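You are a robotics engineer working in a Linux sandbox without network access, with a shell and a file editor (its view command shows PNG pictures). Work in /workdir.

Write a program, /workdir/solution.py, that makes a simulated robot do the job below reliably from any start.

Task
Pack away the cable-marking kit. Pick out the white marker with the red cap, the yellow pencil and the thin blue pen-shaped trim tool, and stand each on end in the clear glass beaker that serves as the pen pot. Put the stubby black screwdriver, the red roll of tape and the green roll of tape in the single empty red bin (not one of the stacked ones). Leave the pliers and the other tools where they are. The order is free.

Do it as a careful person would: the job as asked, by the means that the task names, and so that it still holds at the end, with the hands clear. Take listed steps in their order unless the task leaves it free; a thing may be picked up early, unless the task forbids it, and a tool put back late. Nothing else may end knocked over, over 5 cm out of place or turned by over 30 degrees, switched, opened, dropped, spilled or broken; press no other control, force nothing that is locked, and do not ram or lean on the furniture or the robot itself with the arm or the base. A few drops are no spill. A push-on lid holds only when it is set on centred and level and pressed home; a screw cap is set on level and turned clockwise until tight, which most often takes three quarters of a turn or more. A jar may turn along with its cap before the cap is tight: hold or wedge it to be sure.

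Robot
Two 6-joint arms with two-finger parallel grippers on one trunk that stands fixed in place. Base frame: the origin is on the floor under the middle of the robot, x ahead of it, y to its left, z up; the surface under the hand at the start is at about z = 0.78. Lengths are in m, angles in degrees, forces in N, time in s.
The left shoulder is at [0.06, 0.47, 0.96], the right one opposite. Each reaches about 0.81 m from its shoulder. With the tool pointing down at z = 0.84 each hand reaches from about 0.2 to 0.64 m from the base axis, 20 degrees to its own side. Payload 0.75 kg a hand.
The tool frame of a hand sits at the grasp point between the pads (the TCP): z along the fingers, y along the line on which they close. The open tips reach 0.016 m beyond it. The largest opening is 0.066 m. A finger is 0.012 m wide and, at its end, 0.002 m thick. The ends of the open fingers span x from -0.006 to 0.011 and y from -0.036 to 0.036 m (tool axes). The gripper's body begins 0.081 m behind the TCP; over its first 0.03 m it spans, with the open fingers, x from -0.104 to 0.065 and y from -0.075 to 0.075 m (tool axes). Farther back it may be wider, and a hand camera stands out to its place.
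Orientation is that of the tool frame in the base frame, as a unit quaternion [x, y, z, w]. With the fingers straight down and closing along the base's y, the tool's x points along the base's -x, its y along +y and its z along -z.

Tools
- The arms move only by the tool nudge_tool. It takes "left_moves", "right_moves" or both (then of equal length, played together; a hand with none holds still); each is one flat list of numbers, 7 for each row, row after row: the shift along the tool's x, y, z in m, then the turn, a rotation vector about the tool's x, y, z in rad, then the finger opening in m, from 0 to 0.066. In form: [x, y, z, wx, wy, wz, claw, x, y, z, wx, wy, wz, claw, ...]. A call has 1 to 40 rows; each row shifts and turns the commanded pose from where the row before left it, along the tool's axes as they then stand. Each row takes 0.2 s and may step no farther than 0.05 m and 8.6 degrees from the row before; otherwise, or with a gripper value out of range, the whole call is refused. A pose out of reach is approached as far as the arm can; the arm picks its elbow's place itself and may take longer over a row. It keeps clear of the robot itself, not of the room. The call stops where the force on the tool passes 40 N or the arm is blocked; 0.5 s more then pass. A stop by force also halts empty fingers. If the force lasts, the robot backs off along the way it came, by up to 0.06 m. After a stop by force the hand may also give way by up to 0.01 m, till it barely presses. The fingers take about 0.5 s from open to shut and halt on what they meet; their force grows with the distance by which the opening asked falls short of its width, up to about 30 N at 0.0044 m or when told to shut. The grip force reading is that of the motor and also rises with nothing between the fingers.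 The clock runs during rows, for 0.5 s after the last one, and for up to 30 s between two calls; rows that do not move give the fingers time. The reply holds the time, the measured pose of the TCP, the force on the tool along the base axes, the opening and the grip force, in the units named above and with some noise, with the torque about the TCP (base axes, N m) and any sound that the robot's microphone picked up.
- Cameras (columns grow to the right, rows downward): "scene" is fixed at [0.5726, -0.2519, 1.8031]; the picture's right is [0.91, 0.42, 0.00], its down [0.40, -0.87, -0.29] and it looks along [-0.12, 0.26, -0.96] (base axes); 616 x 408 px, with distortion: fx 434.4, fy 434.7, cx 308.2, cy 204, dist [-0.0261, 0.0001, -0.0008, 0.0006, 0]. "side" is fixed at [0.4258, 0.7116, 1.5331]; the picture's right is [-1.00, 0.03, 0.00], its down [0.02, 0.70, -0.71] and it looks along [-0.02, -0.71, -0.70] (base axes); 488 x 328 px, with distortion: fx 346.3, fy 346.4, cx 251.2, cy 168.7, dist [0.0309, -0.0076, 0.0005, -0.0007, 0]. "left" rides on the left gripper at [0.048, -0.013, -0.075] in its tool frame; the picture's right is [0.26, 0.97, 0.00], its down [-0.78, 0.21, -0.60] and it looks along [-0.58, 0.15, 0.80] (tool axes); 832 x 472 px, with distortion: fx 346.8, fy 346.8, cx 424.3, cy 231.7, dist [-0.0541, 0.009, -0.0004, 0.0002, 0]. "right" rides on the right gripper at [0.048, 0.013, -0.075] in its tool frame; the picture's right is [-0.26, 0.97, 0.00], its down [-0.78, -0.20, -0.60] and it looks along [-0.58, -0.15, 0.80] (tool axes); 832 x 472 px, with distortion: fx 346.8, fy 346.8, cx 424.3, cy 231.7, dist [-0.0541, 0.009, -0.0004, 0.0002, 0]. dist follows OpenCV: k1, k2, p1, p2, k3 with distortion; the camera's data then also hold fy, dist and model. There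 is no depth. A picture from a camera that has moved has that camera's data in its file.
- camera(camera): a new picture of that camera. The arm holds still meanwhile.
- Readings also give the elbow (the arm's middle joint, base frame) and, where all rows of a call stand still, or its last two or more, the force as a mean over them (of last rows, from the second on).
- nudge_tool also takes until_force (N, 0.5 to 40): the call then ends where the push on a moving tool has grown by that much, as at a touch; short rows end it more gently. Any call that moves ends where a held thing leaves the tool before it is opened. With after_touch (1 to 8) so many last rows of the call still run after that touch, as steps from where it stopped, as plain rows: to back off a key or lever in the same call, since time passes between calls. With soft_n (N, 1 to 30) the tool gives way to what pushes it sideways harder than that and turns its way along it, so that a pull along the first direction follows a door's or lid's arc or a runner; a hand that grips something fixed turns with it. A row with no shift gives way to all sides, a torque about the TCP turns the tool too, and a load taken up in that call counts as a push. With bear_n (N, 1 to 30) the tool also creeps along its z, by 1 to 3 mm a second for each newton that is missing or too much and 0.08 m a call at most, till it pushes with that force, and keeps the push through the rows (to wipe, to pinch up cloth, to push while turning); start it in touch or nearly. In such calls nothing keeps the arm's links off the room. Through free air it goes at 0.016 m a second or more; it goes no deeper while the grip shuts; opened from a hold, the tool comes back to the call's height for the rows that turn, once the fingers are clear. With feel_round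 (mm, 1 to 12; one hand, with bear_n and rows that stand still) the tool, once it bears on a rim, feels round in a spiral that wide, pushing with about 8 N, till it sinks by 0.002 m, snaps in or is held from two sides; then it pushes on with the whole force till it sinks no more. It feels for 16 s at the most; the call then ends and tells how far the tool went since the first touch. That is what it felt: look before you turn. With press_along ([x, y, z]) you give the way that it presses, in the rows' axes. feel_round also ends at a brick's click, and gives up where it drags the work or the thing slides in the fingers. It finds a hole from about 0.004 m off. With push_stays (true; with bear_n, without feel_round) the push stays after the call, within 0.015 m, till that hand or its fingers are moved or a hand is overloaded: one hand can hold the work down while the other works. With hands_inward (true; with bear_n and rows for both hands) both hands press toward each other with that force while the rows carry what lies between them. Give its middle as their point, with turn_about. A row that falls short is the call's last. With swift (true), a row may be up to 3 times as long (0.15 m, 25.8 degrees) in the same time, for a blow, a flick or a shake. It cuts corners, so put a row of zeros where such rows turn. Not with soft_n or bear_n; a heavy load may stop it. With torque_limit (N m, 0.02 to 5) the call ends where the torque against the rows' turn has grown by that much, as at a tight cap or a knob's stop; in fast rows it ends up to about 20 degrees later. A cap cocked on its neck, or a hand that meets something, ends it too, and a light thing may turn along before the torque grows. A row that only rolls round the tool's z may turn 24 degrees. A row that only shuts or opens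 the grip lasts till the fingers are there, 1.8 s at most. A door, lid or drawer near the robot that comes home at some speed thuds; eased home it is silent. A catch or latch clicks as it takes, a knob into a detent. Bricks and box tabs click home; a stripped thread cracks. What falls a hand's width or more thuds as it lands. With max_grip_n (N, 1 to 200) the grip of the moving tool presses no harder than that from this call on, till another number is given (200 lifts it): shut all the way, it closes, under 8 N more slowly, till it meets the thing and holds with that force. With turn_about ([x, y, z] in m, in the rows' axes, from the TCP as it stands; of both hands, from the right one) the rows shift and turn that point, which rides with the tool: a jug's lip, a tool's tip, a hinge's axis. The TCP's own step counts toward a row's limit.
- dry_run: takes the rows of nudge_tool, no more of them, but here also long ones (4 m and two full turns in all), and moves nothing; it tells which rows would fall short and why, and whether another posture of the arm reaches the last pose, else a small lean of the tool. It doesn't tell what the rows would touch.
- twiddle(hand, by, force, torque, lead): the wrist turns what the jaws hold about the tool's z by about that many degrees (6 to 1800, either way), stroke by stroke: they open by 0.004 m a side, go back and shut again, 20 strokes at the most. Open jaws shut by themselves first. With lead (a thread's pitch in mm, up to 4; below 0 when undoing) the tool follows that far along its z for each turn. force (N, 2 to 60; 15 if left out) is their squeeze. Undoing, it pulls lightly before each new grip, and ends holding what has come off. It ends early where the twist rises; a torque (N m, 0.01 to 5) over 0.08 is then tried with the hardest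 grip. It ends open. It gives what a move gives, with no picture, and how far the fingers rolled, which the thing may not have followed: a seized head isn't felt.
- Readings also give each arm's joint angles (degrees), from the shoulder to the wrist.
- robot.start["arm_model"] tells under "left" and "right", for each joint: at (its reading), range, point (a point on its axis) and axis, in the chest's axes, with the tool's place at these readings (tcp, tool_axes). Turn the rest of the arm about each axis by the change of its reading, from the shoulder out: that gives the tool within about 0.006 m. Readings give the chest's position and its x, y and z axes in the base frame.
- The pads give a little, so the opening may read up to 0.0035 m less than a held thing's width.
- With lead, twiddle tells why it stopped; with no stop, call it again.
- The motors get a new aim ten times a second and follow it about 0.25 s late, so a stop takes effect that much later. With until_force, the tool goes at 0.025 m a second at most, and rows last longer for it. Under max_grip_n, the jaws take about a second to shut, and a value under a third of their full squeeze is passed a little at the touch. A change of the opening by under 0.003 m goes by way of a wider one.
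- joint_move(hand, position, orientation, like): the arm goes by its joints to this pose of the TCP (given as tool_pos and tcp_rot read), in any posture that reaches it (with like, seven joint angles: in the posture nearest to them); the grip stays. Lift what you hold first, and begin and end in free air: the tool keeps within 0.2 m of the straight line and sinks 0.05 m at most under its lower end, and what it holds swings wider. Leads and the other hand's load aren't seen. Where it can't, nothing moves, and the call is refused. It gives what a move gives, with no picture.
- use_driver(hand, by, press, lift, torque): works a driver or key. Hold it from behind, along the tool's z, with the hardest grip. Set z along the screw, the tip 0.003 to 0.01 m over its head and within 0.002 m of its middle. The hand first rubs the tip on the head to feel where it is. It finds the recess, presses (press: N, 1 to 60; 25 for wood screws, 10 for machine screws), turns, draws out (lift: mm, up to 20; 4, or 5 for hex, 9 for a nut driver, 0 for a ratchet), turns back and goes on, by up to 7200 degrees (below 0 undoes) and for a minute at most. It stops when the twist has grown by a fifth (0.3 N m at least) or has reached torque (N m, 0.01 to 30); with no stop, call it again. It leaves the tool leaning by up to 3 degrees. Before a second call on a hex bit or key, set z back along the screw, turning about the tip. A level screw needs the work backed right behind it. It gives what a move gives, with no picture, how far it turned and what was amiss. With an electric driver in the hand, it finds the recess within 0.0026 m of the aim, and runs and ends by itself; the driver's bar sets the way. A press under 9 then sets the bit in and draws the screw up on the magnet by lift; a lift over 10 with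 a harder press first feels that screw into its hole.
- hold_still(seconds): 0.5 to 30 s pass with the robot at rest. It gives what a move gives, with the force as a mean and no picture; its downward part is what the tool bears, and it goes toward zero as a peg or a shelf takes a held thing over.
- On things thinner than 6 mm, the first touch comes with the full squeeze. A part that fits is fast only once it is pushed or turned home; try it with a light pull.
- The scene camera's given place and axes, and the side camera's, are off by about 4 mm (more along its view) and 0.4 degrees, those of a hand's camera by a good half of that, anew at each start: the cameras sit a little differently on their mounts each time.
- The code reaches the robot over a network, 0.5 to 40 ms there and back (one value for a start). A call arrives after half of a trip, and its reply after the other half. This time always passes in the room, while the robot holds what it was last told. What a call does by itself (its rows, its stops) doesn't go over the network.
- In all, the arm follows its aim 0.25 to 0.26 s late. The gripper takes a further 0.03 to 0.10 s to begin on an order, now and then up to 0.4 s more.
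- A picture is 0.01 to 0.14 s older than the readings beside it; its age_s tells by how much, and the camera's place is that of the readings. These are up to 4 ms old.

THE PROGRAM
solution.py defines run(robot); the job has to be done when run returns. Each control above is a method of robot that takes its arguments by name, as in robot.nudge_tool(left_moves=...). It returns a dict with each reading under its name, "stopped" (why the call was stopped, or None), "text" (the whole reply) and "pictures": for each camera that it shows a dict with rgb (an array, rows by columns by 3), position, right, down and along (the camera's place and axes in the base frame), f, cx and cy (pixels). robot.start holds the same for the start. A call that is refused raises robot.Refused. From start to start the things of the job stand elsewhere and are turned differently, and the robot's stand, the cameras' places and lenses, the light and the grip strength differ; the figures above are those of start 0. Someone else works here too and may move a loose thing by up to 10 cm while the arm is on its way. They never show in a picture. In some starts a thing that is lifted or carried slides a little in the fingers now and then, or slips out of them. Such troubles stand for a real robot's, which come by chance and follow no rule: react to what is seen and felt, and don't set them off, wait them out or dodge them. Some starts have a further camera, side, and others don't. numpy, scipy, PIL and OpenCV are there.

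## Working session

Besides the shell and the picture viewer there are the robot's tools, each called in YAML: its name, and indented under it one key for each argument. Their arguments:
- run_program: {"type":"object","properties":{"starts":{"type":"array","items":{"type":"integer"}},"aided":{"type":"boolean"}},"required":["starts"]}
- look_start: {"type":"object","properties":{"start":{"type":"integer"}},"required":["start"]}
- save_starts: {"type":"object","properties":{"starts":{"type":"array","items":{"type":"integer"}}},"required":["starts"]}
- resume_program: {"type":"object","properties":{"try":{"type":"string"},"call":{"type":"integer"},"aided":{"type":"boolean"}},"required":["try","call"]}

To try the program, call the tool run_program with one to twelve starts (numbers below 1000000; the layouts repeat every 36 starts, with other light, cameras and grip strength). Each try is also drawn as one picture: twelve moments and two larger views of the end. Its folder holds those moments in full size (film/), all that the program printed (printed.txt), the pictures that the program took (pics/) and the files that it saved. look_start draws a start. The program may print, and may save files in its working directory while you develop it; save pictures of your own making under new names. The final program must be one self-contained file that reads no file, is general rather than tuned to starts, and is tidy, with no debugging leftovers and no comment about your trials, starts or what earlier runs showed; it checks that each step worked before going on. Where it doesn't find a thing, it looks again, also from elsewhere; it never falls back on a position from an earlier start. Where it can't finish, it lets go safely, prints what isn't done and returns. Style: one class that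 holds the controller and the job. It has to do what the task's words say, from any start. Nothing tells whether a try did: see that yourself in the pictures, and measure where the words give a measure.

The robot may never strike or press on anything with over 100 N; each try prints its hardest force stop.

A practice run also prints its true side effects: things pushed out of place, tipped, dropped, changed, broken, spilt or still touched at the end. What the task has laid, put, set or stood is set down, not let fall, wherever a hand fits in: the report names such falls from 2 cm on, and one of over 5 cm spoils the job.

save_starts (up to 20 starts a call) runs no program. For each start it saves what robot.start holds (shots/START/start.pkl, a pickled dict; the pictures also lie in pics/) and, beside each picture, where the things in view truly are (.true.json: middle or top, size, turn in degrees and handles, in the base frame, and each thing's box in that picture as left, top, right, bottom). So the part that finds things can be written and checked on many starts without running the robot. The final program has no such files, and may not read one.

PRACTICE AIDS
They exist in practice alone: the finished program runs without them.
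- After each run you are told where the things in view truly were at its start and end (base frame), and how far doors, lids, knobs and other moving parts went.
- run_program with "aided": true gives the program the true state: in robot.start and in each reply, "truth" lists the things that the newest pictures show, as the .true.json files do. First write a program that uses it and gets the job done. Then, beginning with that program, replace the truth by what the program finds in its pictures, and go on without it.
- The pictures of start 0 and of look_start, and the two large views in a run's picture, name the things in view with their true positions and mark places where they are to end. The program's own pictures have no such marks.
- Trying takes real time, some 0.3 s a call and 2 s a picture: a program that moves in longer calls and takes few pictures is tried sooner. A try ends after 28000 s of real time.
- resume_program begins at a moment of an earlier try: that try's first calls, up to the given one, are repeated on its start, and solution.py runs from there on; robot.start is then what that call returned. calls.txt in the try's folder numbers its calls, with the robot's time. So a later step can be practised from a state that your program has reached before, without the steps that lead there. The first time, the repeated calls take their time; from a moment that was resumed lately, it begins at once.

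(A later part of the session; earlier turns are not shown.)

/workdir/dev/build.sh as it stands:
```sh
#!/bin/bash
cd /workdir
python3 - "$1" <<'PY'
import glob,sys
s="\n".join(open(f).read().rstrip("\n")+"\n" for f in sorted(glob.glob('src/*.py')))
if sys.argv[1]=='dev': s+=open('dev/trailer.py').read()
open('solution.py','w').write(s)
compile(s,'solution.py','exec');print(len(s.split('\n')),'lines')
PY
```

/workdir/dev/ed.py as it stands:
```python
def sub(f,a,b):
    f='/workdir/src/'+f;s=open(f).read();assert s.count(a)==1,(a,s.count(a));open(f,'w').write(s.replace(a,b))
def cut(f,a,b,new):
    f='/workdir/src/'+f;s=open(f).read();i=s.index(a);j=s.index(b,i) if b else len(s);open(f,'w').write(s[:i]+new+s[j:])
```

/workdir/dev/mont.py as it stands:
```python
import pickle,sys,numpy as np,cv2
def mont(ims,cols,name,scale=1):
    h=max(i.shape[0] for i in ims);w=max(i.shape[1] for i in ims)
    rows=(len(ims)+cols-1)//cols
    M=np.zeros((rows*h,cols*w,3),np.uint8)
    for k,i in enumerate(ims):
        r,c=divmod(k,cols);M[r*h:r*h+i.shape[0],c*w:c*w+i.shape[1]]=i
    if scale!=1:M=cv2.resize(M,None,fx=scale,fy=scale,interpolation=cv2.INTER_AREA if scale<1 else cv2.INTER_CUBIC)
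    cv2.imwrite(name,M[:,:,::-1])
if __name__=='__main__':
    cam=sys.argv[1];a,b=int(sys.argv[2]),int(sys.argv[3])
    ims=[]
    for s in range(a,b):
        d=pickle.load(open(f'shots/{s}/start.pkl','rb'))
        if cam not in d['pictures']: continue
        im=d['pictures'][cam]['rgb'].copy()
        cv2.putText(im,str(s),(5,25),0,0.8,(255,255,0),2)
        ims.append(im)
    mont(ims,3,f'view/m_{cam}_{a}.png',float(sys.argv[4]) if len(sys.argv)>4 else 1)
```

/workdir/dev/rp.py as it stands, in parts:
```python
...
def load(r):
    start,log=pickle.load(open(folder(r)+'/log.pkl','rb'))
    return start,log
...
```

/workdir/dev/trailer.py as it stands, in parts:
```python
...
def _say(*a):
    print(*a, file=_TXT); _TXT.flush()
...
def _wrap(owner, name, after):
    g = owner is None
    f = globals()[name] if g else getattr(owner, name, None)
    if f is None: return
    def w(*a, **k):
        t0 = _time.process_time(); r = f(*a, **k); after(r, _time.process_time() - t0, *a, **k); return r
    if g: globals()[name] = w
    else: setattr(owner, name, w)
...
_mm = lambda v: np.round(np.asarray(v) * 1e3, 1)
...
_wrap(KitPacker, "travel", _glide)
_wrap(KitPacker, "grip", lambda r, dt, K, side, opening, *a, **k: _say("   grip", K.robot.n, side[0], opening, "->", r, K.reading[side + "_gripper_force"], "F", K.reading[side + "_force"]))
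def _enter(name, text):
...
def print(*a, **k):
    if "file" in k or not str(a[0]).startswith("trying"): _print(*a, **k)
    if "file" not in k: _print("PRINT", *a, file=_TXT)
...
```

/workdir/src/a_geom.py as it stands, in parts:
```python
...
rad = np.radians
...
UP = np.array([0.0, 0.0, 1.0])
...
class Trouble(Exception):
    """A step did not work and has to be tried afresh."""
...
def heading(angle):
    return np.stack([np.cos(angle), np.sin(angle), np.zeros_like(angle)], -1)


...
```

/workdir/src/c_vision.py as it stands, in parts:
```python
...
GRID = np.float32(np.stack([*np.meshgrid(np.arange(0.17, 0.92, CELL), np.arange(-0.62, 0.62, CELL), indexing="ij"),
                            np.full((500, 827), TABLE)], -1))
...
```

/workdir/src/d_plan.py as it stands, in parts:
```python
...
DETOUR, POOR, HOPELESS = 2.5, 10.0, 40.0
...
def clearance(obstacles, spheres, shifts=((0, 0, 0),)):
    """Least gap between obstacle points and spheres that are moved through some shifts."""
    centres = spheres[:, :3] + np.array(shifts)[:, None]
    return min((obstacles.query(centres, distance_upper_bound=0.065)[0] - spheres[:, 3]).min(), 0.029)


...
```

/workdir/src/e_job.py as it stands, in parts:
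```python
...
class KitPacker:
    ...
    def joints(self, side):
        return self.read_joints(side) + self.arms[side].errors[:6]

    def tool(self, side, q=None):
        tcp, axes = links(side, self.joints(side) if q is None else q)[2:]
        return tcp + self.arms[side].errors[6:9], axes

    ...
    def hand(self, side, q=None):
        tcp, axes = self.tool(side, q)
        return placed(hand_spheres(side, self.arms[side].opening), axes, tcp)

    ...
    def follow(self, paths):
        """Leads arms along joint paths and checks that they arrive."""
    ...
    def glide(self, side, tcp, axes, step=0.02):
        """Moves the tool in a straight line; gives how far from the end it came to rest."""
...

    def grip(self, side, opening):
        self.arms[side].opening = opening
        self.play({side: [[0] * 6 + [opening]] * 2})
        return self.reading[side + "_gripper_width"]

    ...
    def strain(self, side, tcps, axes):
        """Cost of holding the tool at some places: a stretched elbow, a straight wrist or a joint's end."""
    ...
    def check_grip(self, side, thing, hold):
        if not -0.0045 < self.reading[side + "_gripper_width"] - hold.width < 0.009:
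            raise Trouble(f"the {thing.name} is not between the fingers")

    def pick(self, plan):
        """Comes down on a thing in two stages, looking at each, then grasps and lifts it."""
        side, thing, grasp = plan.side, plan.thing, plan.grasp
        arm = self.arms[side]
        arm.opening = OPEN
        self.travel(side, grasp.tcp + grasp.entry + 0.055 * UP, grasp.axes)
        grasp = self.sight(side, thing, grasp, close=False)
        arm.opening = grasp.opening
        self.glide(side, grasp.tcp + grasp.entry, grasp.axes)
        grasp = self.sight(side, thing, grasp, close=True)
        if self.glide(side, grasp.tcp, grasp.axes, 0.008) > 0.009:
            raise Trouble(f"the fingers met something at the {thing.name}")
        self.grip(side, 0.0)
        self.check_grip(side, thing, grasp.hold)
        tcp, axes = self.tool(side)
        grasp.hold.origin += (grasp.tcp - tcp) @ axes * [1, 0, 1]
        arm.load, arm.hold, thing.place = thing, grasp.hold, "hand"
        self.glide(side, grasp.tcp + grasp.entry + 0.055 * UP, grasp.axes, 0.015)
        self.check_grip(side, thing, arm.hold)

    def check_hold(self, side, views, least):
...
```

```bash
cd /workdir; cat dev/rp.py; python3 - <<'E'
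import pickle,numpy as np
for r,ns in (('016_start119',(113,116,117,118,119,120)),('016_start121',(126,128,129,130,131))):
    st,L=pickle.load(open(f'runs/{r}/log.pkl','rb'))
    for n in ns:
        name,kw,rep=L[n-1]
        print(r,n,name,rep['time_s'],rep['left_tool_pos'],rep['left_force'],rep['left_ft_torque'],rep['left_gripper_width'],rep['left_gripper_force'],rep['left_joint angles'])
        if rep['stopped']:print(rep['text'][:400])
E
python3 dev/rp.py 0.75 016_start119:112,114 016_start121:125,127
```

```text
# helpers to read a run's log.pkl
import pickle,glob,cv2,numpy as np,sys
sys.path.insert(0,'/workdir/dev')
from mont import mont
def folder(r): return sorted(glob.glob('/workdir/runs/%s*'%r))[0] if '_' not in r else '/workdir/runs/'+r
def load(r):
    start,log=pickle.load(open(folder(r)+'/log.pkl','rb'))
    return start,log
def pic(log,n):
    "picture of call number n (1-based)"
    while log[n-1][0]!='camera':n+=1
    c,p=next(iter(log[n-1][2]['pictures'].items()));return c,{**p,'rgb':cv2.imdecode(p['rgb'],1)}
if __name__=='__main__':
    import os;os.system('rm -f /workdir/view/a.png')
    ims=[]
    for a in sys.argv[2:]:
        r,ns=a.split(':');s,log=load(r)
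        for n in ns.split(','):
            c,p=pic(log,int(n));im=p['rgb'].copy();cv2.putText(im,r[4:]+':'+n,(5,25),0,.8,(255,255,0),2);ims.append(im)
    mont(ims,min(len(ims),2 if len(ims)<5 else 3),'/workdir/view/a.png',float(sys.argv[1]))
016_start119 113 nudge_tool 284.0 [0.3611, 0.2709, 0.8128] [2.7, -1.0, 6.3] [0.13, 0.34, 0.07] 0.0272 0.1 [33.7, 16.5, 0.0, 120.3, -0.6, 39.3, -135.9]
016_start119 116 hold_still 287.1 [0.3607, 0.2695, 0.7967] [1.5, -0.7, 24.1] [0.76, 0.82, 0.08] 0.0278 2.2 [33.9, 18.8, 0.0, 121.0, -0.7, 36.0, -135.5]
016_start119 117 nudge_tool 287.8 [0.3606, 0.2719, 0.7973] [0.3, -0.6, 0.7] [0.17, 0.15, -0.01] 0.0147 0.1 [33.7, 18.6, 0.0, 121.1, -0.9, 36.3, -135.6]
time_s: 287.8
left_tool_pos: [0.3606, 0.2719, 0.7973]
left_tcp_rot: [0.995, 0.088, 0.03, 0.018]
left_force: [0.3, -0.6, 0.7]
left_mean force: [0.11, 0.45, 24.28]
left_ft_torque: [0.17, 0.15, -0.01]
left_gripper_width: 0.0147
left_gripper_force: 0.1
left_joint angles: [33.7, 18.6, 0.0, 121.1, -0.9, 36.3, -135.6]
left_elbow: [0.1864, 0.3877, 1.2296]
right_tool_pos: [0.2171, -0.451, 1.0495]
right_tcp
016_start119 118 hold_still 288.8 [0.3607, 0.2719, 0.7973] [-1.4, -0.4, 1.0] [0.15, 0.11, -0.06] 0.0148 0.0 [33.7, 18.6, 0.0, 121.1, -0.9, 36.3, -135.6]
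016_start119 119 nudge_tool 291.1 [0.3511, 0.2787, 0.9054] [-0.3, 1.9, -10.7] [-0.16, -0.28, 0.03] 0.0268 0.1 [33.6, 3.8, 0.0, 116.3, -0.7, 57.2, -135.9]
016_start119 120 joint_move 291.8 [0.353, 0.2777, 0.9107] [11.4, -7.8, -2.2] [0.1, 0.33, 0.01] 0.0268 0.0 [33.6, 3.1, 0.0, 116.1, -0.8, 57.0, -135.9]
016_start121 126 nudge_tool 321.0 [0.3686, 0.1067, 0.8184] [1.9, -2.6, 5.2] [0.34, 0.24, -0.12] 0.0268 0.0 [45.8, 35.8, 0.0, 84.8, 10.4, 61.6, -103.9]
016_start121 128 nudge_tool 323.3 [0.3666, 0.1029, 0.798] [-11.7, 13.2, 8.6] [0.42, 0.37, -0.01] 0.0275 1.3 [46.3, 38.2, 0.0, 84.9, 10.6, 59.3, -106.0]
016_start121 129 nudge_tool 324.1 [0.3666, 0.1025, 0.798] [0.6, -1.6, -0.6] [-0.11, -0.28, -0.08] 0.0161 0.2 [46.4, 38.3, 0.0, 84.7, 10.5, 59.4, -106.0]
time_s: 324.1
left_tool_pos: [0.3666, 0.1025, 0.798]
left_tcp_rot: [0.955, 0.285, -0.078, 0.021]
left_force: [0.6, -1.6, -0.6]
left_mean force: [-11.84, 15.36, 8.89]
left_ft_torque: [-0.11, -0.28, -0.08]
left_gripper_width: 0.0161
left_gripper_force: 0.2
left_joint angles: [46.4, 38.3, 0.0, 84.7, 10.5, 59.4, -106.0]
left_elbow: [0.2184, 0.3, 1.1597]
right_tool_pos: [0.2164, -0.4519, 1.0542]
right_
016_start121 130 hold_still 325.1 [0.3665, 0.1026, 0.798] [0.3, -1.2, -0.4] [-0.1, -0.27, -0.1] 0.0159 0.0 [46.4, 38.3, 0.0, 84.7, 10.6, 59.4, -106.0]
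016_start121 131 nudge_tool 327.5 [0.3663, 0.1057, 0.9023] [-0.4, -1.3, -9.1] [-0.31, -0.2, 0.08] 0.0281 0.1 [46.0, 30.2, 0.0, 77.4, 9.6, 76.5, -103.5]
```

```bash
cd /workdir; cat > dev/touch.py <<'E'
import pickle,numpy as np,glob,re,sys
rows=[]
for d in sorted(glob.glob('/workdir/runs/01[0156]_*')):
    txt=open(d+'/log.txt').read().split('\n');st,L=pickle.load(open(d+'/log.pkl','rb'))
    name=None
    for i,l in enumerate(txt):
        m=re.match(r'PICK t=\d+ n=(\d+) (.*) (left|right) >',l)
        if m:name,side=m.group(2),m.group(3);k=0;gr=[]
        if name and 'grain' in l:gr.append('N' if 'NONE' in l else '.')
        m=re.match(r'\s+glide (\d+) . to \[(.*?)\] off \[(.*?)\]',l)
        if m and name:
            k+=1
            if k==3:
                n=int(m.group(1));off=np.array(m.group(3).split(),float);a=L[n-1][2];b=L[n][2]
                if L[n][0]=='nudge_tool':
                    rows.append((np.linalg.norm(a[side+'_force']),d[-12:],name[:6],''.join(gr),off[2],a[side+'_force'],a[side+'_gripper_force'],b[side+'_force'],b[side+'_gripper_width'],bool(b['stopped'])))
                name=None
rows.sort(reverse=True);print(len(rows))
for r in rows[:22]:print('%.1f'%r[0],*r[1:])
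print('by grip force');
for r in sorted(rows,key=lambda r:-r[6])[:12]:print('%.1f'%r[0],*r[1:])
print('by after');
for r in sorted(rows,key=lambda r:-np.linalg.norm(r[7]))[:12]:print('%.1f'%r[0],*r[1:])
print(np.percentile([r[0] for r in rows],[10,50,90,95]))
E
python3 dev/touch.py
```

```text
332
34.2 016_start122 green  NN 0.4 [-29.9, 16.2, 3.6] 0.0 [-6.1, 2.4, 4.7] 0.0604 False
30.7 016_start118 green  NN 0.9 [-26.2, 14.8, 6.2] 0.1 [-22.3, 12.8, 5.4] 0.0608 False
29.2 /015_start80 green  .N 0.2 [-25.6, 13.3, 4.6] 0.1 [8.1, -5.2, 2.4] 0.0588 False
28.7 016_start116 green  .N 1.1 [-25.2, 12.7, 5.1] 0.0 [-15.5, 7.7, 4.6] 0.0588 False
28.3 /010_start10 green  .N 0.4 [-24.0, 13.8, 6.1] 0.1 [-24.0, 15.0, 5.6] 0.0608 False
27.2 /011_start24 green  .N 0.0 [-25.5, 7.7, 5.6] 0.0 [-25.2, 7.9, 6.9] 0.0603 False
26.7 /011_start27 green  .. -1.4 [-21.6, 14.9, 4.7] 0.0 [-11.6, 6.7, 5.7] 0.0141 False
26.4 016_start127 green  NN 0.9 [-20.5, 15.2, 6.7] 0.1 [-9.7, 7.0, 4.5] 0.0595 False
25.4 016_start124 green  .. 1.6 [-21.5, 12.9, 4.1] 0.1 [-5.7, 2.0, 4.1] 0.013 False
25.2 016_start119 green  .N 1.1 [-22.4, 10.5, 4.9] 1.1 [-18.0, 8.6, 5.7] 0.0145 False
24.5 /010_start19 green  .N -0.5 [-19.2, 13.8, 6.6] 0.1 [-9.9, 7.0, 4.5] 0.0599 False
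24.4 /010_start18 green  .. -0.0 [-14.4, -18.9, 5.6] 0.1 [-7.3, -9.9, 4.6] 0.0127 False
24.2 016_start119 pencil .N 5.7 [1.5, -0.7, 24.1] 2.2 [0.3, -0.6, 0.7] 0.0147 True
24.0 /010_start18 green  .. 1.4 [-21.2, 10.6, 3.7] 0.0 [-15.2, 6.6, 5.3] 0.0143 False
23.5 /015_start73 green  .. 1.8 [-19.7, 12.5, 2.9] 0.1 [1.3, -2.9, 5.2] 0.0137 False
22.4 /011_start31 trim t .N 1.9 [-8.0, 20.7, 3.3] 0.1 [-8.3, 17.9, 4.7] 0.0055 False
22.3 /015_start78 green  .N 1.5 [-20.2, 9.1, 2.7] 0.0 [1.9, -2.3, 4.5] 0.0134 False
22.0 /011_start31 green  .. -2.8 [-20.1, 8.4, 3.3] 0.1 [-11.0, 3.9, 4.7] 0.0134 False
20.6 016_start131 green  .N 0.8 [-12.7, -15.9, 3.3] 0.0 [-9.2, -11.2, 3.6] 0.0139 False
20.4 /010_start12 trim t NN 4.7 [7.6, -13.1, 13.7] 0.1 [4.5, -9.1, 13.4] 0.0057 False
20.4 /011_start27 green  .. 1.6 [-10.9, -16.8, 3.8] 0.0 [-4.0, -6.2, 5.1] 0.0132 False
19.6 016_start121 pencil .N 2.3 [-11.7, 13.2, 8.6] 1.3 [0.6, -1.6, -0.6] 0.0161 True
by grip force
24.2 016_start119 pencil .N 5.7 [1.5, -0.7, 24.1] 2.2 [0.3, -0.6, 0.7] 0.0147 True
14.2 /015_start72 trim t .N 2.7 [3.9, -9.0, 10.3] 1.7 [4.7, -8.1, 10.8] 0.0058 False
10.1 016_start120 pencil .N 2.7 [0.3, 0.2, 10.1] 1.4 [-13.9, 14.6, 8.1] 0.0054 False
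19.6 016_start121 pencil .N 2.3 [-11.7, 13.2, 8.6] 1.3 [0.6, -1.6, -0.6] 0.0161 True
13.9 /011_start23 trim t .N 3.3 [7.2, -5.8, 10.4] 1.3 [-0.9, 1.3, 9.4] 0.0063 False
25.2 016_start119 green  .N 1.1 [-22.4, 10.5, 4.9] 1.1 [-18.0, 8.6, 5.7] 0.0145 False
15.2 /011_start24 trim t .N 1.8 [-2.3, 9.1, 11.9] 1.0 [-2.8, 7.2, 10.1] 0.0056 False
12.6 /010_start21 pencil .N 2.3 [4.8, -5.1, 10.5] 1.0 [-4.3, 2.7, 8.8] 0.0056 False
11.3 /011_start32 pencil NN 1.6 [-0.9, -4.6, 10.3] 0.9 [-4.8, 8.7, 9.1] 0.0057 False
11.6 /010_start12 pencil NN 3.5 [-0.9, 0.8, 11.5] 0.8 [0.4, 0.2, 12.9] 0.0058 False
11.4 /011_start32 trim t .N 2.7 [-1.2, 0.9, 11.3] 0.7 [1.1, -2.2, 7.7] 0.0049 False
10.5 /010_start14 screwd .. 2.0 [-6.0, -0.8, 8.6] 0.7 [-2.3, 0.4, 10.0] 0.0322 False
by after
28.3 /010_start10 green  .N 0.4 [-24.0, 13.8, 6.1] 0.1 [-24.0, 15.0, 5.6] 0.0608 False
27.2 /011_start24 green  .N 0.0 [-25.5, 7.7, 5.6] 0.0 [-25.2, 7.9, 6.9] 0.0603 False
30.7 016_start118 green  NN 0.9 [-26.2, 14.8, 6.2] 0.1 [-22.3, 12.8, 5.4] 0.0608 False
10.1 016_start120 pencil .N 2.7 [0.3, 0.2, 10.1] 1.4 [-13.9, 14.6, 8.1] 0.0054 False
5.6 /015_start35 green  .. 1.2 [-0.2, -0.3, 5.6] 0.1 [-10.8, -17.7, 4.1] 0.0134 False
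9.3 /010_start11 green  .. -0.9 [-6.9, 4.2, 4.7] 0.0 [-18.3, 8.6, 6.1] 0.0143 False
17.1 /011_start26 pencil .. 2.2 [3.2, 0.2, 16.8] 0.5 [-4.7, -2.3, 20.4] 0.006 False
25.2 016_start119 green  .N 1.1 [-22.4, 10.5, 4.9] 1.1 [-18.0, 8.6, 5.7] 0.0145 False
15.7 016_start124 trim t .N 2.7 [-8.0, 13.0, 3.7] 0.1 [-10.4, 17.3, 3.2] 0.0057 False
7.9 /011_start33 green  .. 2.4 [5.5, -2.6, 5.1] 0.0 [17.2, -7.4, 8.1] 0.0143 False
22.4 /011_start31 trim t .N 1.9 [-8.0, 20.7, 3.3] 0.1 [-8.3, 17.9, 4.7] 0.0055 False
12.3 /011_start30 pencil .. 0.9 [1.3, 0.1, 12.2] 0.1 [-0.7, 2.0, 19.2] 0.0058 False
[ 5.61426184  7.48765632 15.57546592 22.16180883]
```

View /workdir/view/a.png

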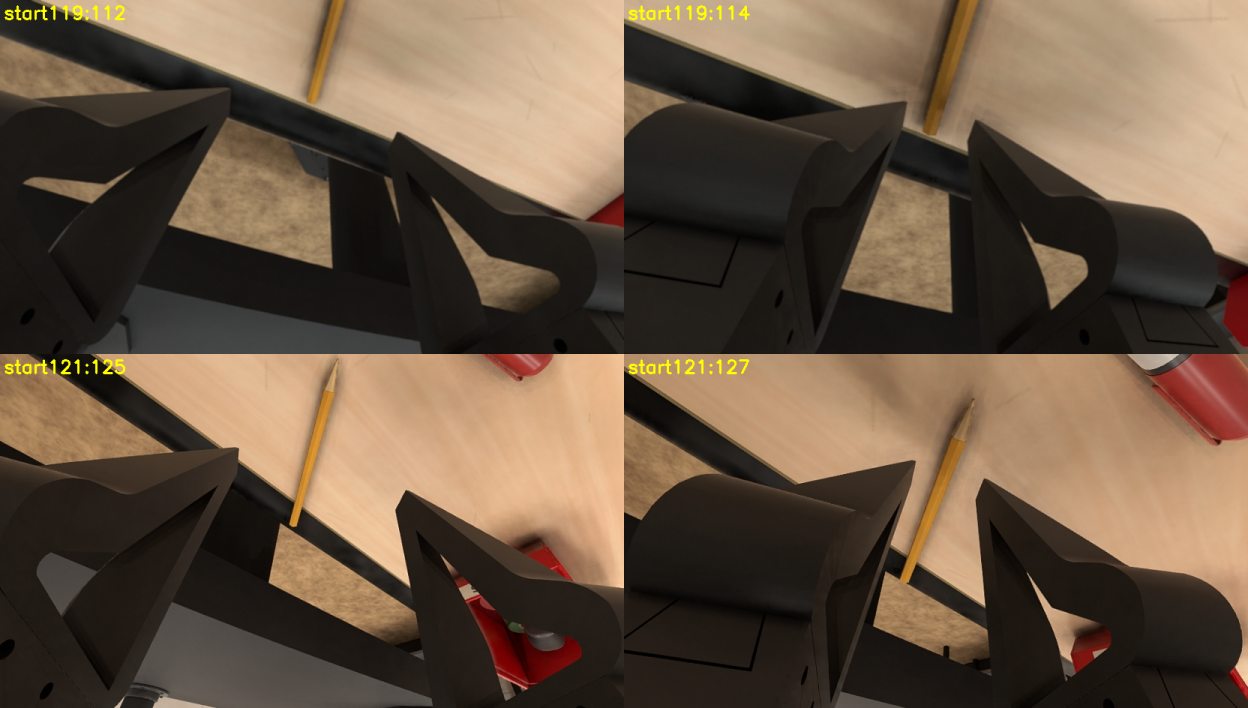

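```bash
cd /workdir; python3 dev/rp.py 0.75 016_start118:79,82,84,93; sed -n 1,200p runs/016_start118/calls.txt | sed -n 84,92p | cut -c1-200
```

```text
84 227.0 s camera
85 229.4 s nudge_tool
86 230.6 s nudge_tool
87 232.7 s nudge_tool
88 233.8 s hold_still
89 234.5 s joint_move
90 235.5 s hold_still
91 237.8 s nudge_tool
92 238.6 s joint_move
```

View /workdir/view/a.png

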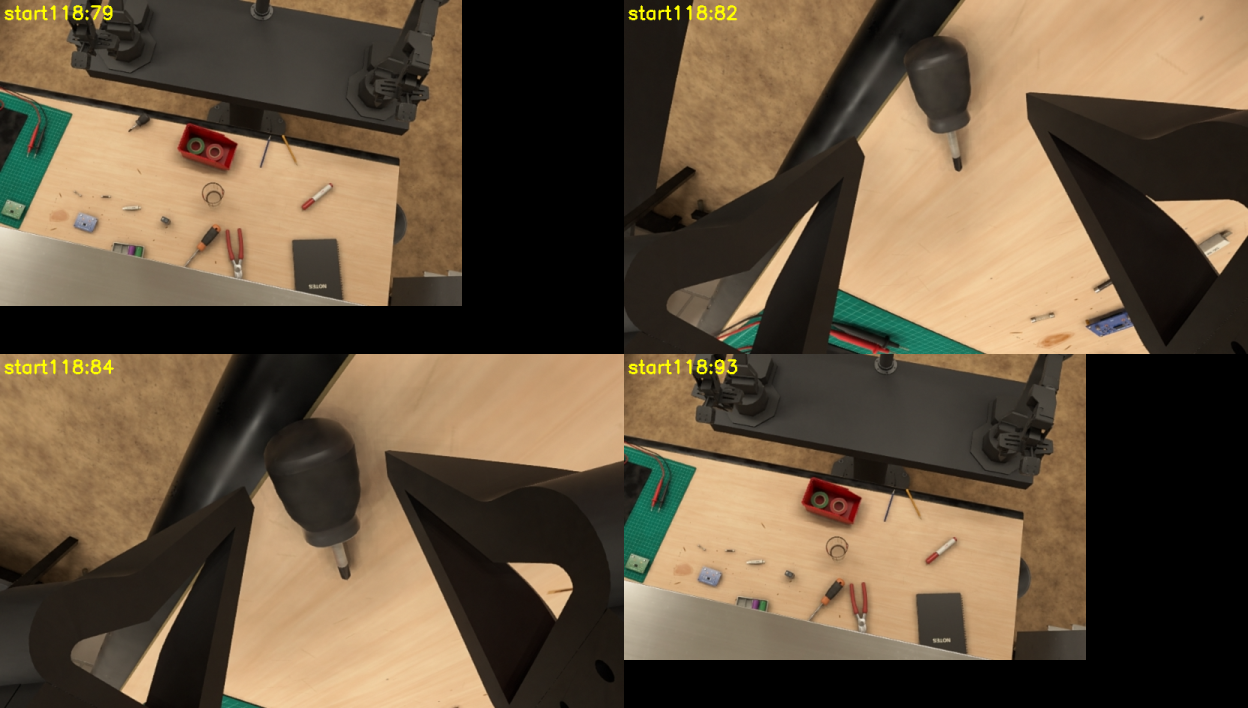

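```bash
cd /workdir/dev; python3 - <<'E'
from ed import *
sub('e_job.py','''            raise Trouble(f"the fingers met something at the {thing.name}")
        self.grip(side, 0.0)
''','''            raise Trouble(f"the fingers met something at the {thing.name}")
        if self.tool(side)[0][2] > grasp.tcp[2] + 0.0015:
            self.relax(side)
        self.grip(side, 0.0)
''')
sub('e_job.py','''        self.glide(side, grasp.tcp + grasp.entry + 0.055 * UP, grasp.axes, 0.015)
        self.check_grip(side, thing, arm.hold)
''','''        for shift in self.way_up(side, grasp):
            self.glide(side, grasp.tcp + shift, grasp.axes, 0.015)
            self.check_grip(side, thing, arm.hold)
''')
sub('e_job.py','''    def pick(self, plan):
''','''    def way_up(self, side, grasp):
        """Shifts that lift a grasped thing; near the table's front edge they draw it inward while it is low."""
        load, obstacles, rise = self.load(side), self.obstacles(), grasp.entry + 0.055 * UP
        spheres = np.vstack([self.hand(side), load])
        lack = 0.08 - max(0.0, (load[:, 0] - np.interp(load[:, 1], GRID[0, :, 1], self.edge)).min())
        wanted = min(0.012, clearance(obstacles, spheres, [0 * UP, rise]))
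        for length, swing in product((lack, 0.6 * lack), rad([0, -35, 35])):
            way = [0.015 * UP, length * heading(swing) + 0.035 * UP, length * heading(swing) + rise]
            passed = np.vstack([np.linspace(way[0], way[1], 8), np.linspace(way[1], way[2], 4)])
            if (length > 0.015 and clearance(obstacles, spheres, passed) >= wanted
                    and self.strain(side, grasp.tcp + way, grasp.axes) < POOR):
                return way
        return [rise]

    def pick(self, plan):
''')
sub('e_job.py','''    def grip(self, side, opening):
''','''    def relax(self, side):
        """Takes the push out of the command, so that the hand only rests on what it may touch."""
        self.arms[side].direction = np.zeros(6)
        self.follow({side: [self.joints(side)]})

    def grip(self, side, opening):
''')
s=open('trailer.py').read()
s=s.replace('''_wrap(KitPacker, "grip",''','''_wrap(KitPacker, "relax", lambda r, dt, K, side: _say("   relax", K.robot.n, _mm(K.tool(side)[0]), K.reading[side + "_force"], K.reading[side + "_gripper_force"]))
_wrap(KitPacker, "way_up", lambda r, dt, K, side, grasp: _say("   way", _mm(r[-1]), "edge gap", _mm(K.load(side)[:, 0].min() - K.edge.mean())))
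_wrap(KitPacker, "grip",''')
open('trailer.py','w').write(s)
E
./build.sh dev
```

```text
1745 lines
```

run_program:
  starts: [118,119,121,123,128,129,130,132,133,134,135,136]

```text
start 118: the program ran to its end; ended at 492 s after 190 calls; force stops 1, the hardest at 40 N; side effects: none; picture: runs/017_start118/film.png
truly, at the start (base frame, m): marker pen middle [0.47, 0.322, 0.789], turned -40.0 degrees; lab beaker middle [0.548, -0.027, 0.827], turned -71.0 degrees; pencil middle [0.32, 0.203, 0.783], turned 124.0 degrees; trim tool middle [0.346, 0.117, 0.783], turned -96.0 degrees; stubby screwdriver middle [0.335, -0.359, 0.796], turned -38.0 degrees; stacking parts bin middle [0.384, -0.084, 0.82], turned -7.0 degrees; insulating tape middle [0.563, -0.322, 0.789], turned 164.0 degrees; insulating tape middle [0.708, 0.194, 0.789], turned 30.0 degrees
truly, at the end (base frame, m): marker pen middle [0.562, -0.029, 0.85], turned -32.0 degrees; lab beaker middle [0.548, -0.027, 0.827], turned -71.0 degrees; pencil middle [0.556, -0.047, 0.842], turned -77.0 degrees; trim tool middle [0.564, -0.04, 0.842], turned 10.0 degrees; stubby screwdriver middle [0.387, -0.108, 0.819], turned 82.0 degrees; stacking parts bin middle [0.384, -0.084, 0.82], turned -7.0 degrees; insulating tape middle [0.385, -0.064, 0.792], turned 160.0 degrees; insulating tape middle [0.382, -0.135, 0.792], turned 134.0 degrees; black test probe middle [0.48, -0.694, 0.79], turned -87.0 degrees
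truly, parts that move: spray button slides from 0 (shut) to 6 (open) mm: -0 at the start, -0 to -0 on the way, -0 at the end

start 119: the program ran to its end; ended at 461 s after 189 calls; force stops 2, the hardest at 40 N; side effects: none; picture: runs/017_start119/film.png
truly, at the start (base frame, m): marker pen middle [0.52, 0.296, 0.789], turned 75.0 degrees; lab beaker middle [0.614, 0.048, 0.827], turned 165.0 degrees; pencil middle [0.414, 0.287, 0.783], turned 98.0 degrees; trim tool middle [0.501, 0.072, 0.783], turned -128.0 degrees; stubby screwdriver middle [0.495, -0.244, 0.796], turned -171.0 degrees; stacking parts bin middle [0.399, -0.052, 0.82], turned 91.0 degrees; insulating tape middle [0.565, -0.373, 0.789], turned -1.0 degrees; insulating tape middle [0.663, 0.196, 0.789], turned 64.0 degrees
truly, at the end (base frame, m): marker pen middle [0.631, 0.055, 0.851], turned 148.0 degrees; lab beaker middle [0.614, 0.048, 0.827], turned 165.0 degrees; pencil middle [0.619, 0.04, 0.839], turned -129.0 degrees; trim tool middle [0.632, 0.043, 0.842], turned 76.0 degrees; stubby screwdriver middle [0.42, -0.042, 0.819], turned 178.0 degrees; stacking parts bin middle [0.398, -0.057, 0.82], turned 93.0 degrees; insulating tape middle [0.448, -0.046, 0.792], turned 92.0 degrees; insulating tape middle [0.366, -0.065, 0.792], turned 60.0 degrees
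truly, parts that move: spray button slides from 0 (shut) to 6 (open) mm: -0 at the start, -0 to -0 on the way, -0 at the end

start 121: the program ran to its end; ended at 452 s after 177 calls; force stops 0; side effects: none; picture: runs/017_start121/film.png
truly, at the start (base frame, m): marker pen middle [0.442, 0.11, 0.789], turned -71.0 degrees; lab beaker middle [0.548, 0.078, 0.827], turned 28.0 degrees; pencil middle [0.335, 0.085, 0.783], turned 120.0 degrees; trim tool middle [0.512, -0.029, 0.783], turned -56.0 degrees; stubby screwdriver middle [0.443, -0.354, 0.796], turned -48.0 degrees; stacking parts bin middle [0.384, -0.191, 0.82], turned 3.0 degrees; insulating tape middle [0.503, -0.148, 0.789], turned -147.0 degrees; insulating tape middle [0.664, 0.199, 0.789], turned -81.0 degrees; nine volt battery middle [0.66, -0.17, 0.804], turned -102.0 degrees; power resistor middle [0.64, -0.3, 0.785], turned -75.0 degrees; blackened fuse middle [0.62, -0.4, 0.783], turned 10.0 degrees
truly, at the end (base frame, m): marker pen middle [0.555, 0.067, 0.849], turned 148.0 degrees; lab beaker middle [0.548, 0.078, 0.827], turned 28.0 degrees; pencil middle [0.563, 0.083, 0.84], turned 93.0 degrees; trim tool middle [0.563, 0.097, 0.843], turned 142.0 degrees; stubby screwdriver middle [0.385, -0.212, 0.819], turned 90.0 degrees; stacking parts bin middle [0.384, -0.191, 0.82], turned 3.0 degrees; insulating tape middle [0.38, -0.154, 0.792], turned -146.0 degrees; insulating tape middle [0.384, -0.24, 0.792], turned -99.0 degrees; black test probe middle [0.48, -0.694, 0.79], turned -87.0 degrees
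truly, parts that move: spray button slides from 0 (shut) to 6 (open) mm: -0 at the start, -0 to -0 on the way, -0 at the end

start 123: the program ran to its end; ended at 419 s after 166 calls; force stops 0; side effects: none; picture: runs/017_start123/film.png
truly, at the start (base frame, m): marker pen middle [0.394, 0.283, 0.789], turned -140.0 degrees; lab beaker middle [0.473, 0.063, 0.827], turned 167.0 degrees; pencil middle [0.291, 0.137, 0.783], turned -74.0 degrees; trim tool middle [0.329, -0.001, 0.783], turned -115.0 degrees; stubby screwdriver middle [0.291, -0.309, 0.796], turned 117.0 degrees; stacking parts bin middle [0.397, -0.098, 0.82], turned -91.0 degrees; insulating tape middle [0.474, -0.262, 0.789], turned -134.0 degrees; insulating tape middle [0.609, 0.178, 0.789], turned -100.0 degrees; nine volt battery middle [0.61, -0.17, 0.804], turned -102.0 degrees; power resistor middle [0.59, -0.3, 0.785], turned -75.0 degrees; cross screwdriver middle [0.68, -0.04, 0.795], turned -28.0 degrees
truly, at the end (base frame, m): marker pen middle [0.46, 0.054, 0.85], turned 82.0 degrees; lab beaker middle [0.473, 0.063, 0.827], turned 166.0 degrees; pencil middle [0.48, 0.048, 0.841], turned -33.0 degrees; trim tool middle [0.47, 0.05, 0.84], turned 6.0 degrees; stubby screwdriver middle [0.388, -0.101, 0.818], turned 178.0 degrees; stacking parts bin middle [0.397, -0.098, 0.82], turned -91.0 degrees; insulating tape middle [0.422, -0.101, 0.792], turned -82.0 degrees; insulating tape middle [0.352, -0.102, 0.792], turned 142.0 degrees; black test probe middle [0.43, -0.694, 0.79], turned -87.0 degrees; red test probe middle [0.43, -0.721, 0.79], turned -87.0 degrees; blackened fuse middle [0.57, -0.4, 0.783], turned 10.0 degrees

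start 128: the program ran to its end; ended at 459 s after 172 calls; force stops 0; side effects: none; picture: runs/017_start128/film.png
truly, at the start (base frame, m): marker pen middle [0.334, 0.334, 0.789], turned -165.0 degrees; lab beaker middle [0.462, 0.174, 0.827], turned 66.0 degrees; pencil middle [0.306, 0.213, 0.783], turned -107.0 degrees; trim tool middle [0.284, 0.164, 0.783], turned 90.0 degrees; stubby screwdriver middle [0.282, -0.219, 0.796], turned -39.0 degrees; stacking parts bin middle [0.358, -0.022, 0.82], turned -157.0 degrees; insulating tape middle [0.45, -0.276, 0.789], turned -5.0 degrees; insulating tape middle [0.566, 0.238, 0.789], turned 63.0 degrees; nine volt battery middle [0.61, -0.12, 0.804], turned -102.0 degrees; pliers middle [0.673, 0.128, 0.788], turned 18.0 degrees
truly, at the end (base frame, m): marker pen middle [0.469, 0.161, 0.85], turned 58.0 degrees; lab beaker middle [0.462, 0.174, 0.827], turned 65.0 degrees; pencil middle [0.449, 0.167, 0.841], turned -33.0 degrees; trim tool middle [0.459, 0.172, 0.836], turned 150.0 degrees; stubby screwdriver middle [0.352, -0.004, 0.814], turned 108.0 degrees; stacking parts bin middle [0.358, -0.022, 0.82], turned -157.0 degrees; insulating tape middle [0.368, -0.043, 0.792], turned 30.0 degrees; insulating tape middle [0.338, 0.025, 0.792], turned -58.0 degrees; black test probe middle [0.43, -0.644, 0.79], turned -87.0 degrees; red test probe middle [0.43, -0.671, 0.79], turned -87.0 degrees; glass fuse middle [0.58, -0.45, 0.783], turned -20.0 degrees

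start 129: the program ran to its end; ended at 458 s after 171 calls; force stops 0; side effects: none; picture: runs/017_start129/film.png
truly, at the start (base frame, m): marker pen middle [0.536, 0.231, 0.789], turned -60.0 degrees; lab beaker middle [0.593, -0.06, 0.827], turned 112.0 degrees; pencil middle [0.378, 0.098, 0.783], turned -30.0 degrees; trim tool middle [0.464, -0.01, 0.783], turned -128.0 degrees; stubby screwdriver middle [0.369, -0.392, 0.796], turned 80.0 degrees; stacking parts bin middle [0.448, -0.165, 0.82], turned -1.0 degrees; insulating tape middle [0.567, -0.339, 0.789], turned -96.0 degrees; insulating tape middle [0.617, 0.12, 0.789], turned 4.0 degrees; nine volt battery middle [0.71, -0.22, 0.804], turned -102.0 degrees
truly, at the end (base frame, m): marker pen middle [0.579, -0.061, 0.851], turned -45.0 degrees; lab beaker middle [0.593, -0.06, 0.827], turned 112.0 degrees; pencil middle [0.608, -0.059, 0.841], turned 107.0 degrees; trim tool middle [0.61, -0.074, 0.844], turned 61.0 degrees; stubby screwdriver middle [0.447, -0.189, 0.819], turned 89.0 degrees; stacking parts bin middle [0.448, -0.165, 0.82], turned -1.0 degrees; insulating tape middle [0.448, -0.143, 0.792], turned -83.0 degrees; insulating tape middle [0.447, -0.213, 0.792], turned -66.0 degrees
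truly, parts that move: spray button slides from 0 (shut) to 6 (open) mm: -0 at the start, -0 to -0 on the way, -0 at the end

start 130: the program ran to its end; ended at 455 s after 170 calls; force stops 0; side effects: none; picture: runs/017_start130/film.png
truly, at the start (base frame, m): marker pen middle [0.49, 0.298, 0.789], turned -165.0 degrees; lab beaker middle [0.469, 0.095, 0.827], turned -3.0 degrees; pencil middle [0.316, 0.178, 0.783], turned 12.0 degrees; trim tool middle [0.346, 0.061, 0.783], turned 106.0 degrees; stubby screwdriver middle [0.382, -0.379, 0.796], turned -24.0 degrees; stacking parts bin middle [0.417, -0.093, 0.82], turned -112.0 degrees; insulating tape middle [0.544, -0.312, 0.789], turned 143.0 degrees; insulating tape middle [0.621, 0.206, 0.789], turned -94.0 degrees
truly, at the end (base frame, m): marker pen middle [0.48, 0.088, 0.848], turned 91.0 degrees; lab beaker middle [0.469, 0.095, 0.827], turned -3.0 degrees; pencil middle [0.475, 0.079, 0.84], turned 147.0 degrees; trim tool middle [0.461, 0.082, 0.841], turned 147.0 degrees; stubby screwdriver middle [0.402, -0.097, 0.819], turned 167.0 degrees; stacking parts bin middle [0.417, -0.093, 0.82], turned -112.0 degrees; insulating tape middle [0.448, -0.105, 0.792], turned -163.0 degrees; insulating tape middle [0.379, -0.081, 0.792], turned 123.0 degrees; black test probe middle [0.48, -0.694, 0.79], turned -87.0 degrees; red test probe middle [0.48, -0.722, 0.79], turned -87.0 degrees
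truly, parts that move: spray button slides from 0 (shut) to 6 (open) mm: -0 at the start, -0 to -0 on the way, -0 at the end

start 132: the program ran to its end; ended at 529 s after 194 calls; force stops 0; side effects: none; picture: runs/017_start132/film.png
truly, at the start (base frame, m): marker pen middle [0.383, 0.304, 0.789], turned -16.0 degrees; lab beaker middle [0.478, 0.205, 0.827], turned -78.0 degrees; pencil middle [0.316, 0.192, 0.783], turned -28.0 degrees; trim tool middle [0.299, 0.002, 0.783], turned 55.0 degrees; stubby screwdriver middle [0.294, -0.189, 0.796], turned -73.0 degrees; stacking parts bin middle [0.467, -0.047, 0.82], turned -1.0 degrees; insulating tape middle [0.496, -0.287, 0.789], turned -120.0 degrees; insulating tape middle [0.671, 0.224, 0.789], turned 174.0 degrees; nine volt battery middle [0.61, -0.12, 0.804], turned -102.0 degrees
truly, at the end (base frame, m): marker pen middle [0.464, 0.191, 0.851], turned 95.0 degrees; lab beaker middle [0.478, 0.205, 0.827], turned -78.0 degrees; pencil middle [0.486, 0.201, 0.838], turned -128.0 degrees; trim tool middle [0.478, 0.192, 0.839], turned -44.0 degrees; stubby screwdriver middle [0.483, -0.07, 0.819], turned 80.0 degrees; stacking parts bin middle [0.467, -0.047, 0.82], turned -1.0 degrees; insulating tape middle [0.473, -0.096, 0.792], turned 30.0 degrees; insulating tape middle [0.471, -0.027, 0.792], turned 141.0 degrees; black test probe middle [0.43, -0.644, 0.79], turned -87.0 degrees; red test probe middle [0.43, -0.672, 0.79], turned -87.0 degrees; glass fuse middle [0.58, -0.45, 0.783], turned -20.0 degrees
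truly, parts that move: spray button slides from 0 (shut) to 6 (open) mm: -0 at the start, -0 to -0 on the way, -0 at the end

start 133: the program ran to its end; ended at 496 s after 185 calls; force stops 0; side effects: none; picture: runs/017_start133/film.png
truly, at the start (base frame, m): marker pen middle [0.387, 0.221, 0.789], turned -35.0 degrees; lab beaker middle [0.51, 0.058, 0.827], turned 121.0 degrees; pencil middle [0.313, 0.043, 0.783], turned -80.0 degrees; trim tool middle [0.301, 0.08, 0.783], turned 90.0 degrees; stubby screwdriver middle [0.271, -0.325, 0.796], turned -27.0 degrees; stacking parts bin middle [0.374, -0.129, 0.82], turned 90.0 degrees; insulating tape middle [0.397, -0.269, 0.789], turned 24.0 degrees; insulating tape middle [0.507, 0.216, 0.789], turned -1.0 degrees
truly, at the end (base frame, m): marker pen middle [0.506, 0.042, 0.85], turned -44.0 degrees; lab beaker middle [0.51, 0.058, 0.827], turned 122.0 degrees; pencil middle [0.514, 0.057, 0.836], turned 61.0 degrees; trim tool middle [0.524, 0.065, 0.841], turned -61.0 degrees; stubby screwdriver middle [0.384, -0.127, 0.815], turned -5.0 degrees; stacking parts bin middle [0.374, -0.129, 0.82], turned 90.0 degrees; insulating tape middle [0.344, -0.129, 0.792], turned 54.0 degrees; insulating tape middle [0.418, -0.124, 0.792], turned 34.0 degrees; black test probe middle [0.43, -0.694, 0.79], turned -87.0 degrees; red test probe middle [0.43, -0.722, 0.79], turned -87.0 degrees; blackened fuse middle [0.57, -0.4, 0.783], turned 10.0 degrees
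truly, parts that move: spray button slides from 0 (shut) to 6 (open) mm: -0 at the start, -0 to -0 on the way, -0 at the end

start 134: the program ran to its end; ended at 440 s after 166 calls; force stops 0; side effects: none; picture: runs/017_start134/film.png
truly, at the start (base frame, m): marker pen middle [0.448, 0.305, 0.789], turned -69.0 degrees; lab beaker middle [0.517, 0.078, 0.827], turned -42.0 degrees; pencil middle [0.353, 0.26, 0.783], turned 27.0 degrees; trim tool middle [0.397, 0.1, 0.783], turned 34.0 degrees; stubby screwdriver middle [0.357, -0.266, 0.796], turned -20.0 degrees; stacking parts bin middle [0.331, -0.067, 0.82], turned 62.0 degrees; insulating tape middle [0.484, -0.311, 0.789], turned -51.0 degrees; insulating tape middle [0.572, 0.254, 0.789], turned 11.0 degrees; nine volt battery middle [0.61, -0.12, 0.804], turned -102.0 degrees; power resistor middle [0.59, -0.25, 0.785], turned -75.0 degrees; blackened fuse middle [0.57, -0.35, 0.783], turned 10.0 degrees; pliers middle [0.673, 0.128, 0.788], turned 18.0 degrees
truly, at the end (base frame, m): marker pen middle [0.521, 0.092, 0.851], turned -30.0 degrees; lab beaker middle [0.517, 0.078, 0.827], turned -42.0 degrees; pencil middle [0.518, 0.072, 0.837], turned 106.0 degrees; trim tool middle [0.533, 0.078, 0.841], turned -74.0 degrees; stubby screwdriver middle [0.357, -0.073, 0.819], turned 149.0 degrees; stacking parts bin middle [0.331, -0.067, 0.82], turned 62.0 degrees; insulating tape middle [0.379, -0.085, 0.792], turned 20.0 degrees; insulating tape middle [0.302, -0.058, 0.792], turned -12.0 degrees; black test probe middle [0.43, -0.644, 0.79], turned -87.0 degrees; red test probe middle [0.43, -0.672, 0.79], turned -87.0 degrees; glass fuse middle [0.58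, -0.45, 0.783], turned -20.0 degrees
truly, parts that move: spray button slides from 0 (shut) to 6 (open) mm: -0 at the start, -0 to -0 on the way, -0 at the end

start 135: the program ran to its end; ended at 417 s after 170 calls; force stops 0; side effects: none; picture: runs/017_start135/film.png
truly, at the start (base frame, m): marker pen middle [0.376, 0.203, 0.789], turned 172.0 degrees; lab beaker middle [0.474, 0.012, 0.827], turned -144.0 degrees; pencil middle [0.29, -0.002, 0.783], turned -67.0 degrees; trim tool middle [0.326, 0.057, 0.783], turned 97.0 degrees; stubby screwdriver middle [0.46, -0.378, 0.796], turned -120.0 degrees; stacking parts bin middle [0.33, -0.162, 0.82], turned 96.0 degrees; insulating tape middle [0.517, -0.181, 0.789], turned -70.0 degrees; insulating tape middle [0.659, 0.146, 0.789], turned -81.0 degrees; nine volt battery middle [0.61, -0.22, 0.804], turned -102.0 degrees; power resistor middle [0.59, -0.35, 0.785], turned -75.0 degrees; blackened fuse middle [0.57, -0.45, 0.783], turned 10.0 degrees; cross screwdriver middle [0.68, -0.09, 0.795], turned -28.0 degrees
truly, at the end (base frame, m): marker pen middle [0.473, -0.006, 0.851], turned 146.0 degrees; lab beaker middle [0.474, 0.012, 0.827], turned -144.0 degrees; pencil middle [0.488, 0.009, 0.84], turned 71.0 degrees; trim tool middle [0.479, 0.005, 0.838], turned -10.0 degrees; stubby screwdriver middle [0.349, -0.154, 0.819], turned -173.0 degrees; stacking parts bin middle [0.33, -0.162, 0.82], turned 96.0 degrees; insulating tape middle [0.292, -0.166, 0.792], turned 19.0 degrees; insulating tape middle [0.377, -0.154, 0.792], turned -65.0 degrees; blackened fuse middle [0.57, -0.45, 0.783], turned 10.0 degrees; black test probe middle [0.43, -0.744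, 0.79], turned -87.0 degrees
truly, parts that move: spray button slides from 0 (shut) to 6 (open) mm: -0 at the start, -0 to -0 on the way, -0 at the end

start 136: the program ran to its end; ended at 411 s after 148 calls; force stops 0; side effects: none; picture: runs/017_start136/film.png
truly, at the start (base frame, m): marker pen middle [0.519, 0.365, 0.789], turned 34.0 degrees; lab beaker middle [0.56, 0.102, 0.827], turned -177.0 degrees; pencil middle [0.402, 0.285, 0.783], turned -169.0 degrees; trim tool middle [0.331, 0.143, 0.783], turned -14.0 degrees; stubby screwdriver middle [0.436, -0.17, 0.796], turned 143.0 degrees; stacking parts bin middle [0.484, -0.017, 0.82], turned -96.0 degrees; insulating tape middle [0.463, -0.272, 0.789], turned -36.0 degrees; insulating tape middle [0.58, 0.206, 0.789], turned -63.0 degrees
truly, at the end (base frame, m): marker pen middle [0.578, 0.108, 0.85], turned 141.0 degrees; lab beaker middle [0.56, 0.102, 0.827], turned -177.0 degrees; pencil middle [0.559, 0.098, 0.837], turned -130.0 degrees; trim tool middle [0.571, 0.097, 0.84], turned -122.0 degrees; stubby screwdriver middle [0.504, -0.004, 0.797], turned -27.0 degrees; stacking parts bin middle [0.485, -0.017, 0.82], turned -96.0 degrees; insulating tape middle [0.434, -0.015, 0.811], turned 40.0 degrees; insulating tape middle [0.438, -0.021, 0.792], turned 174.0 degrees; black test probe middle [0.48, -0.644, 0.79], turned -87.0 degrees; red test probe middle [0.48, -0.671, 0.79], turned -87.0 degrees
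truly, parts that move: spray button slides from 0 (shut) to 6 (open) mm: -0 at the start, -0 to -0 on the way, -0 at the end
```

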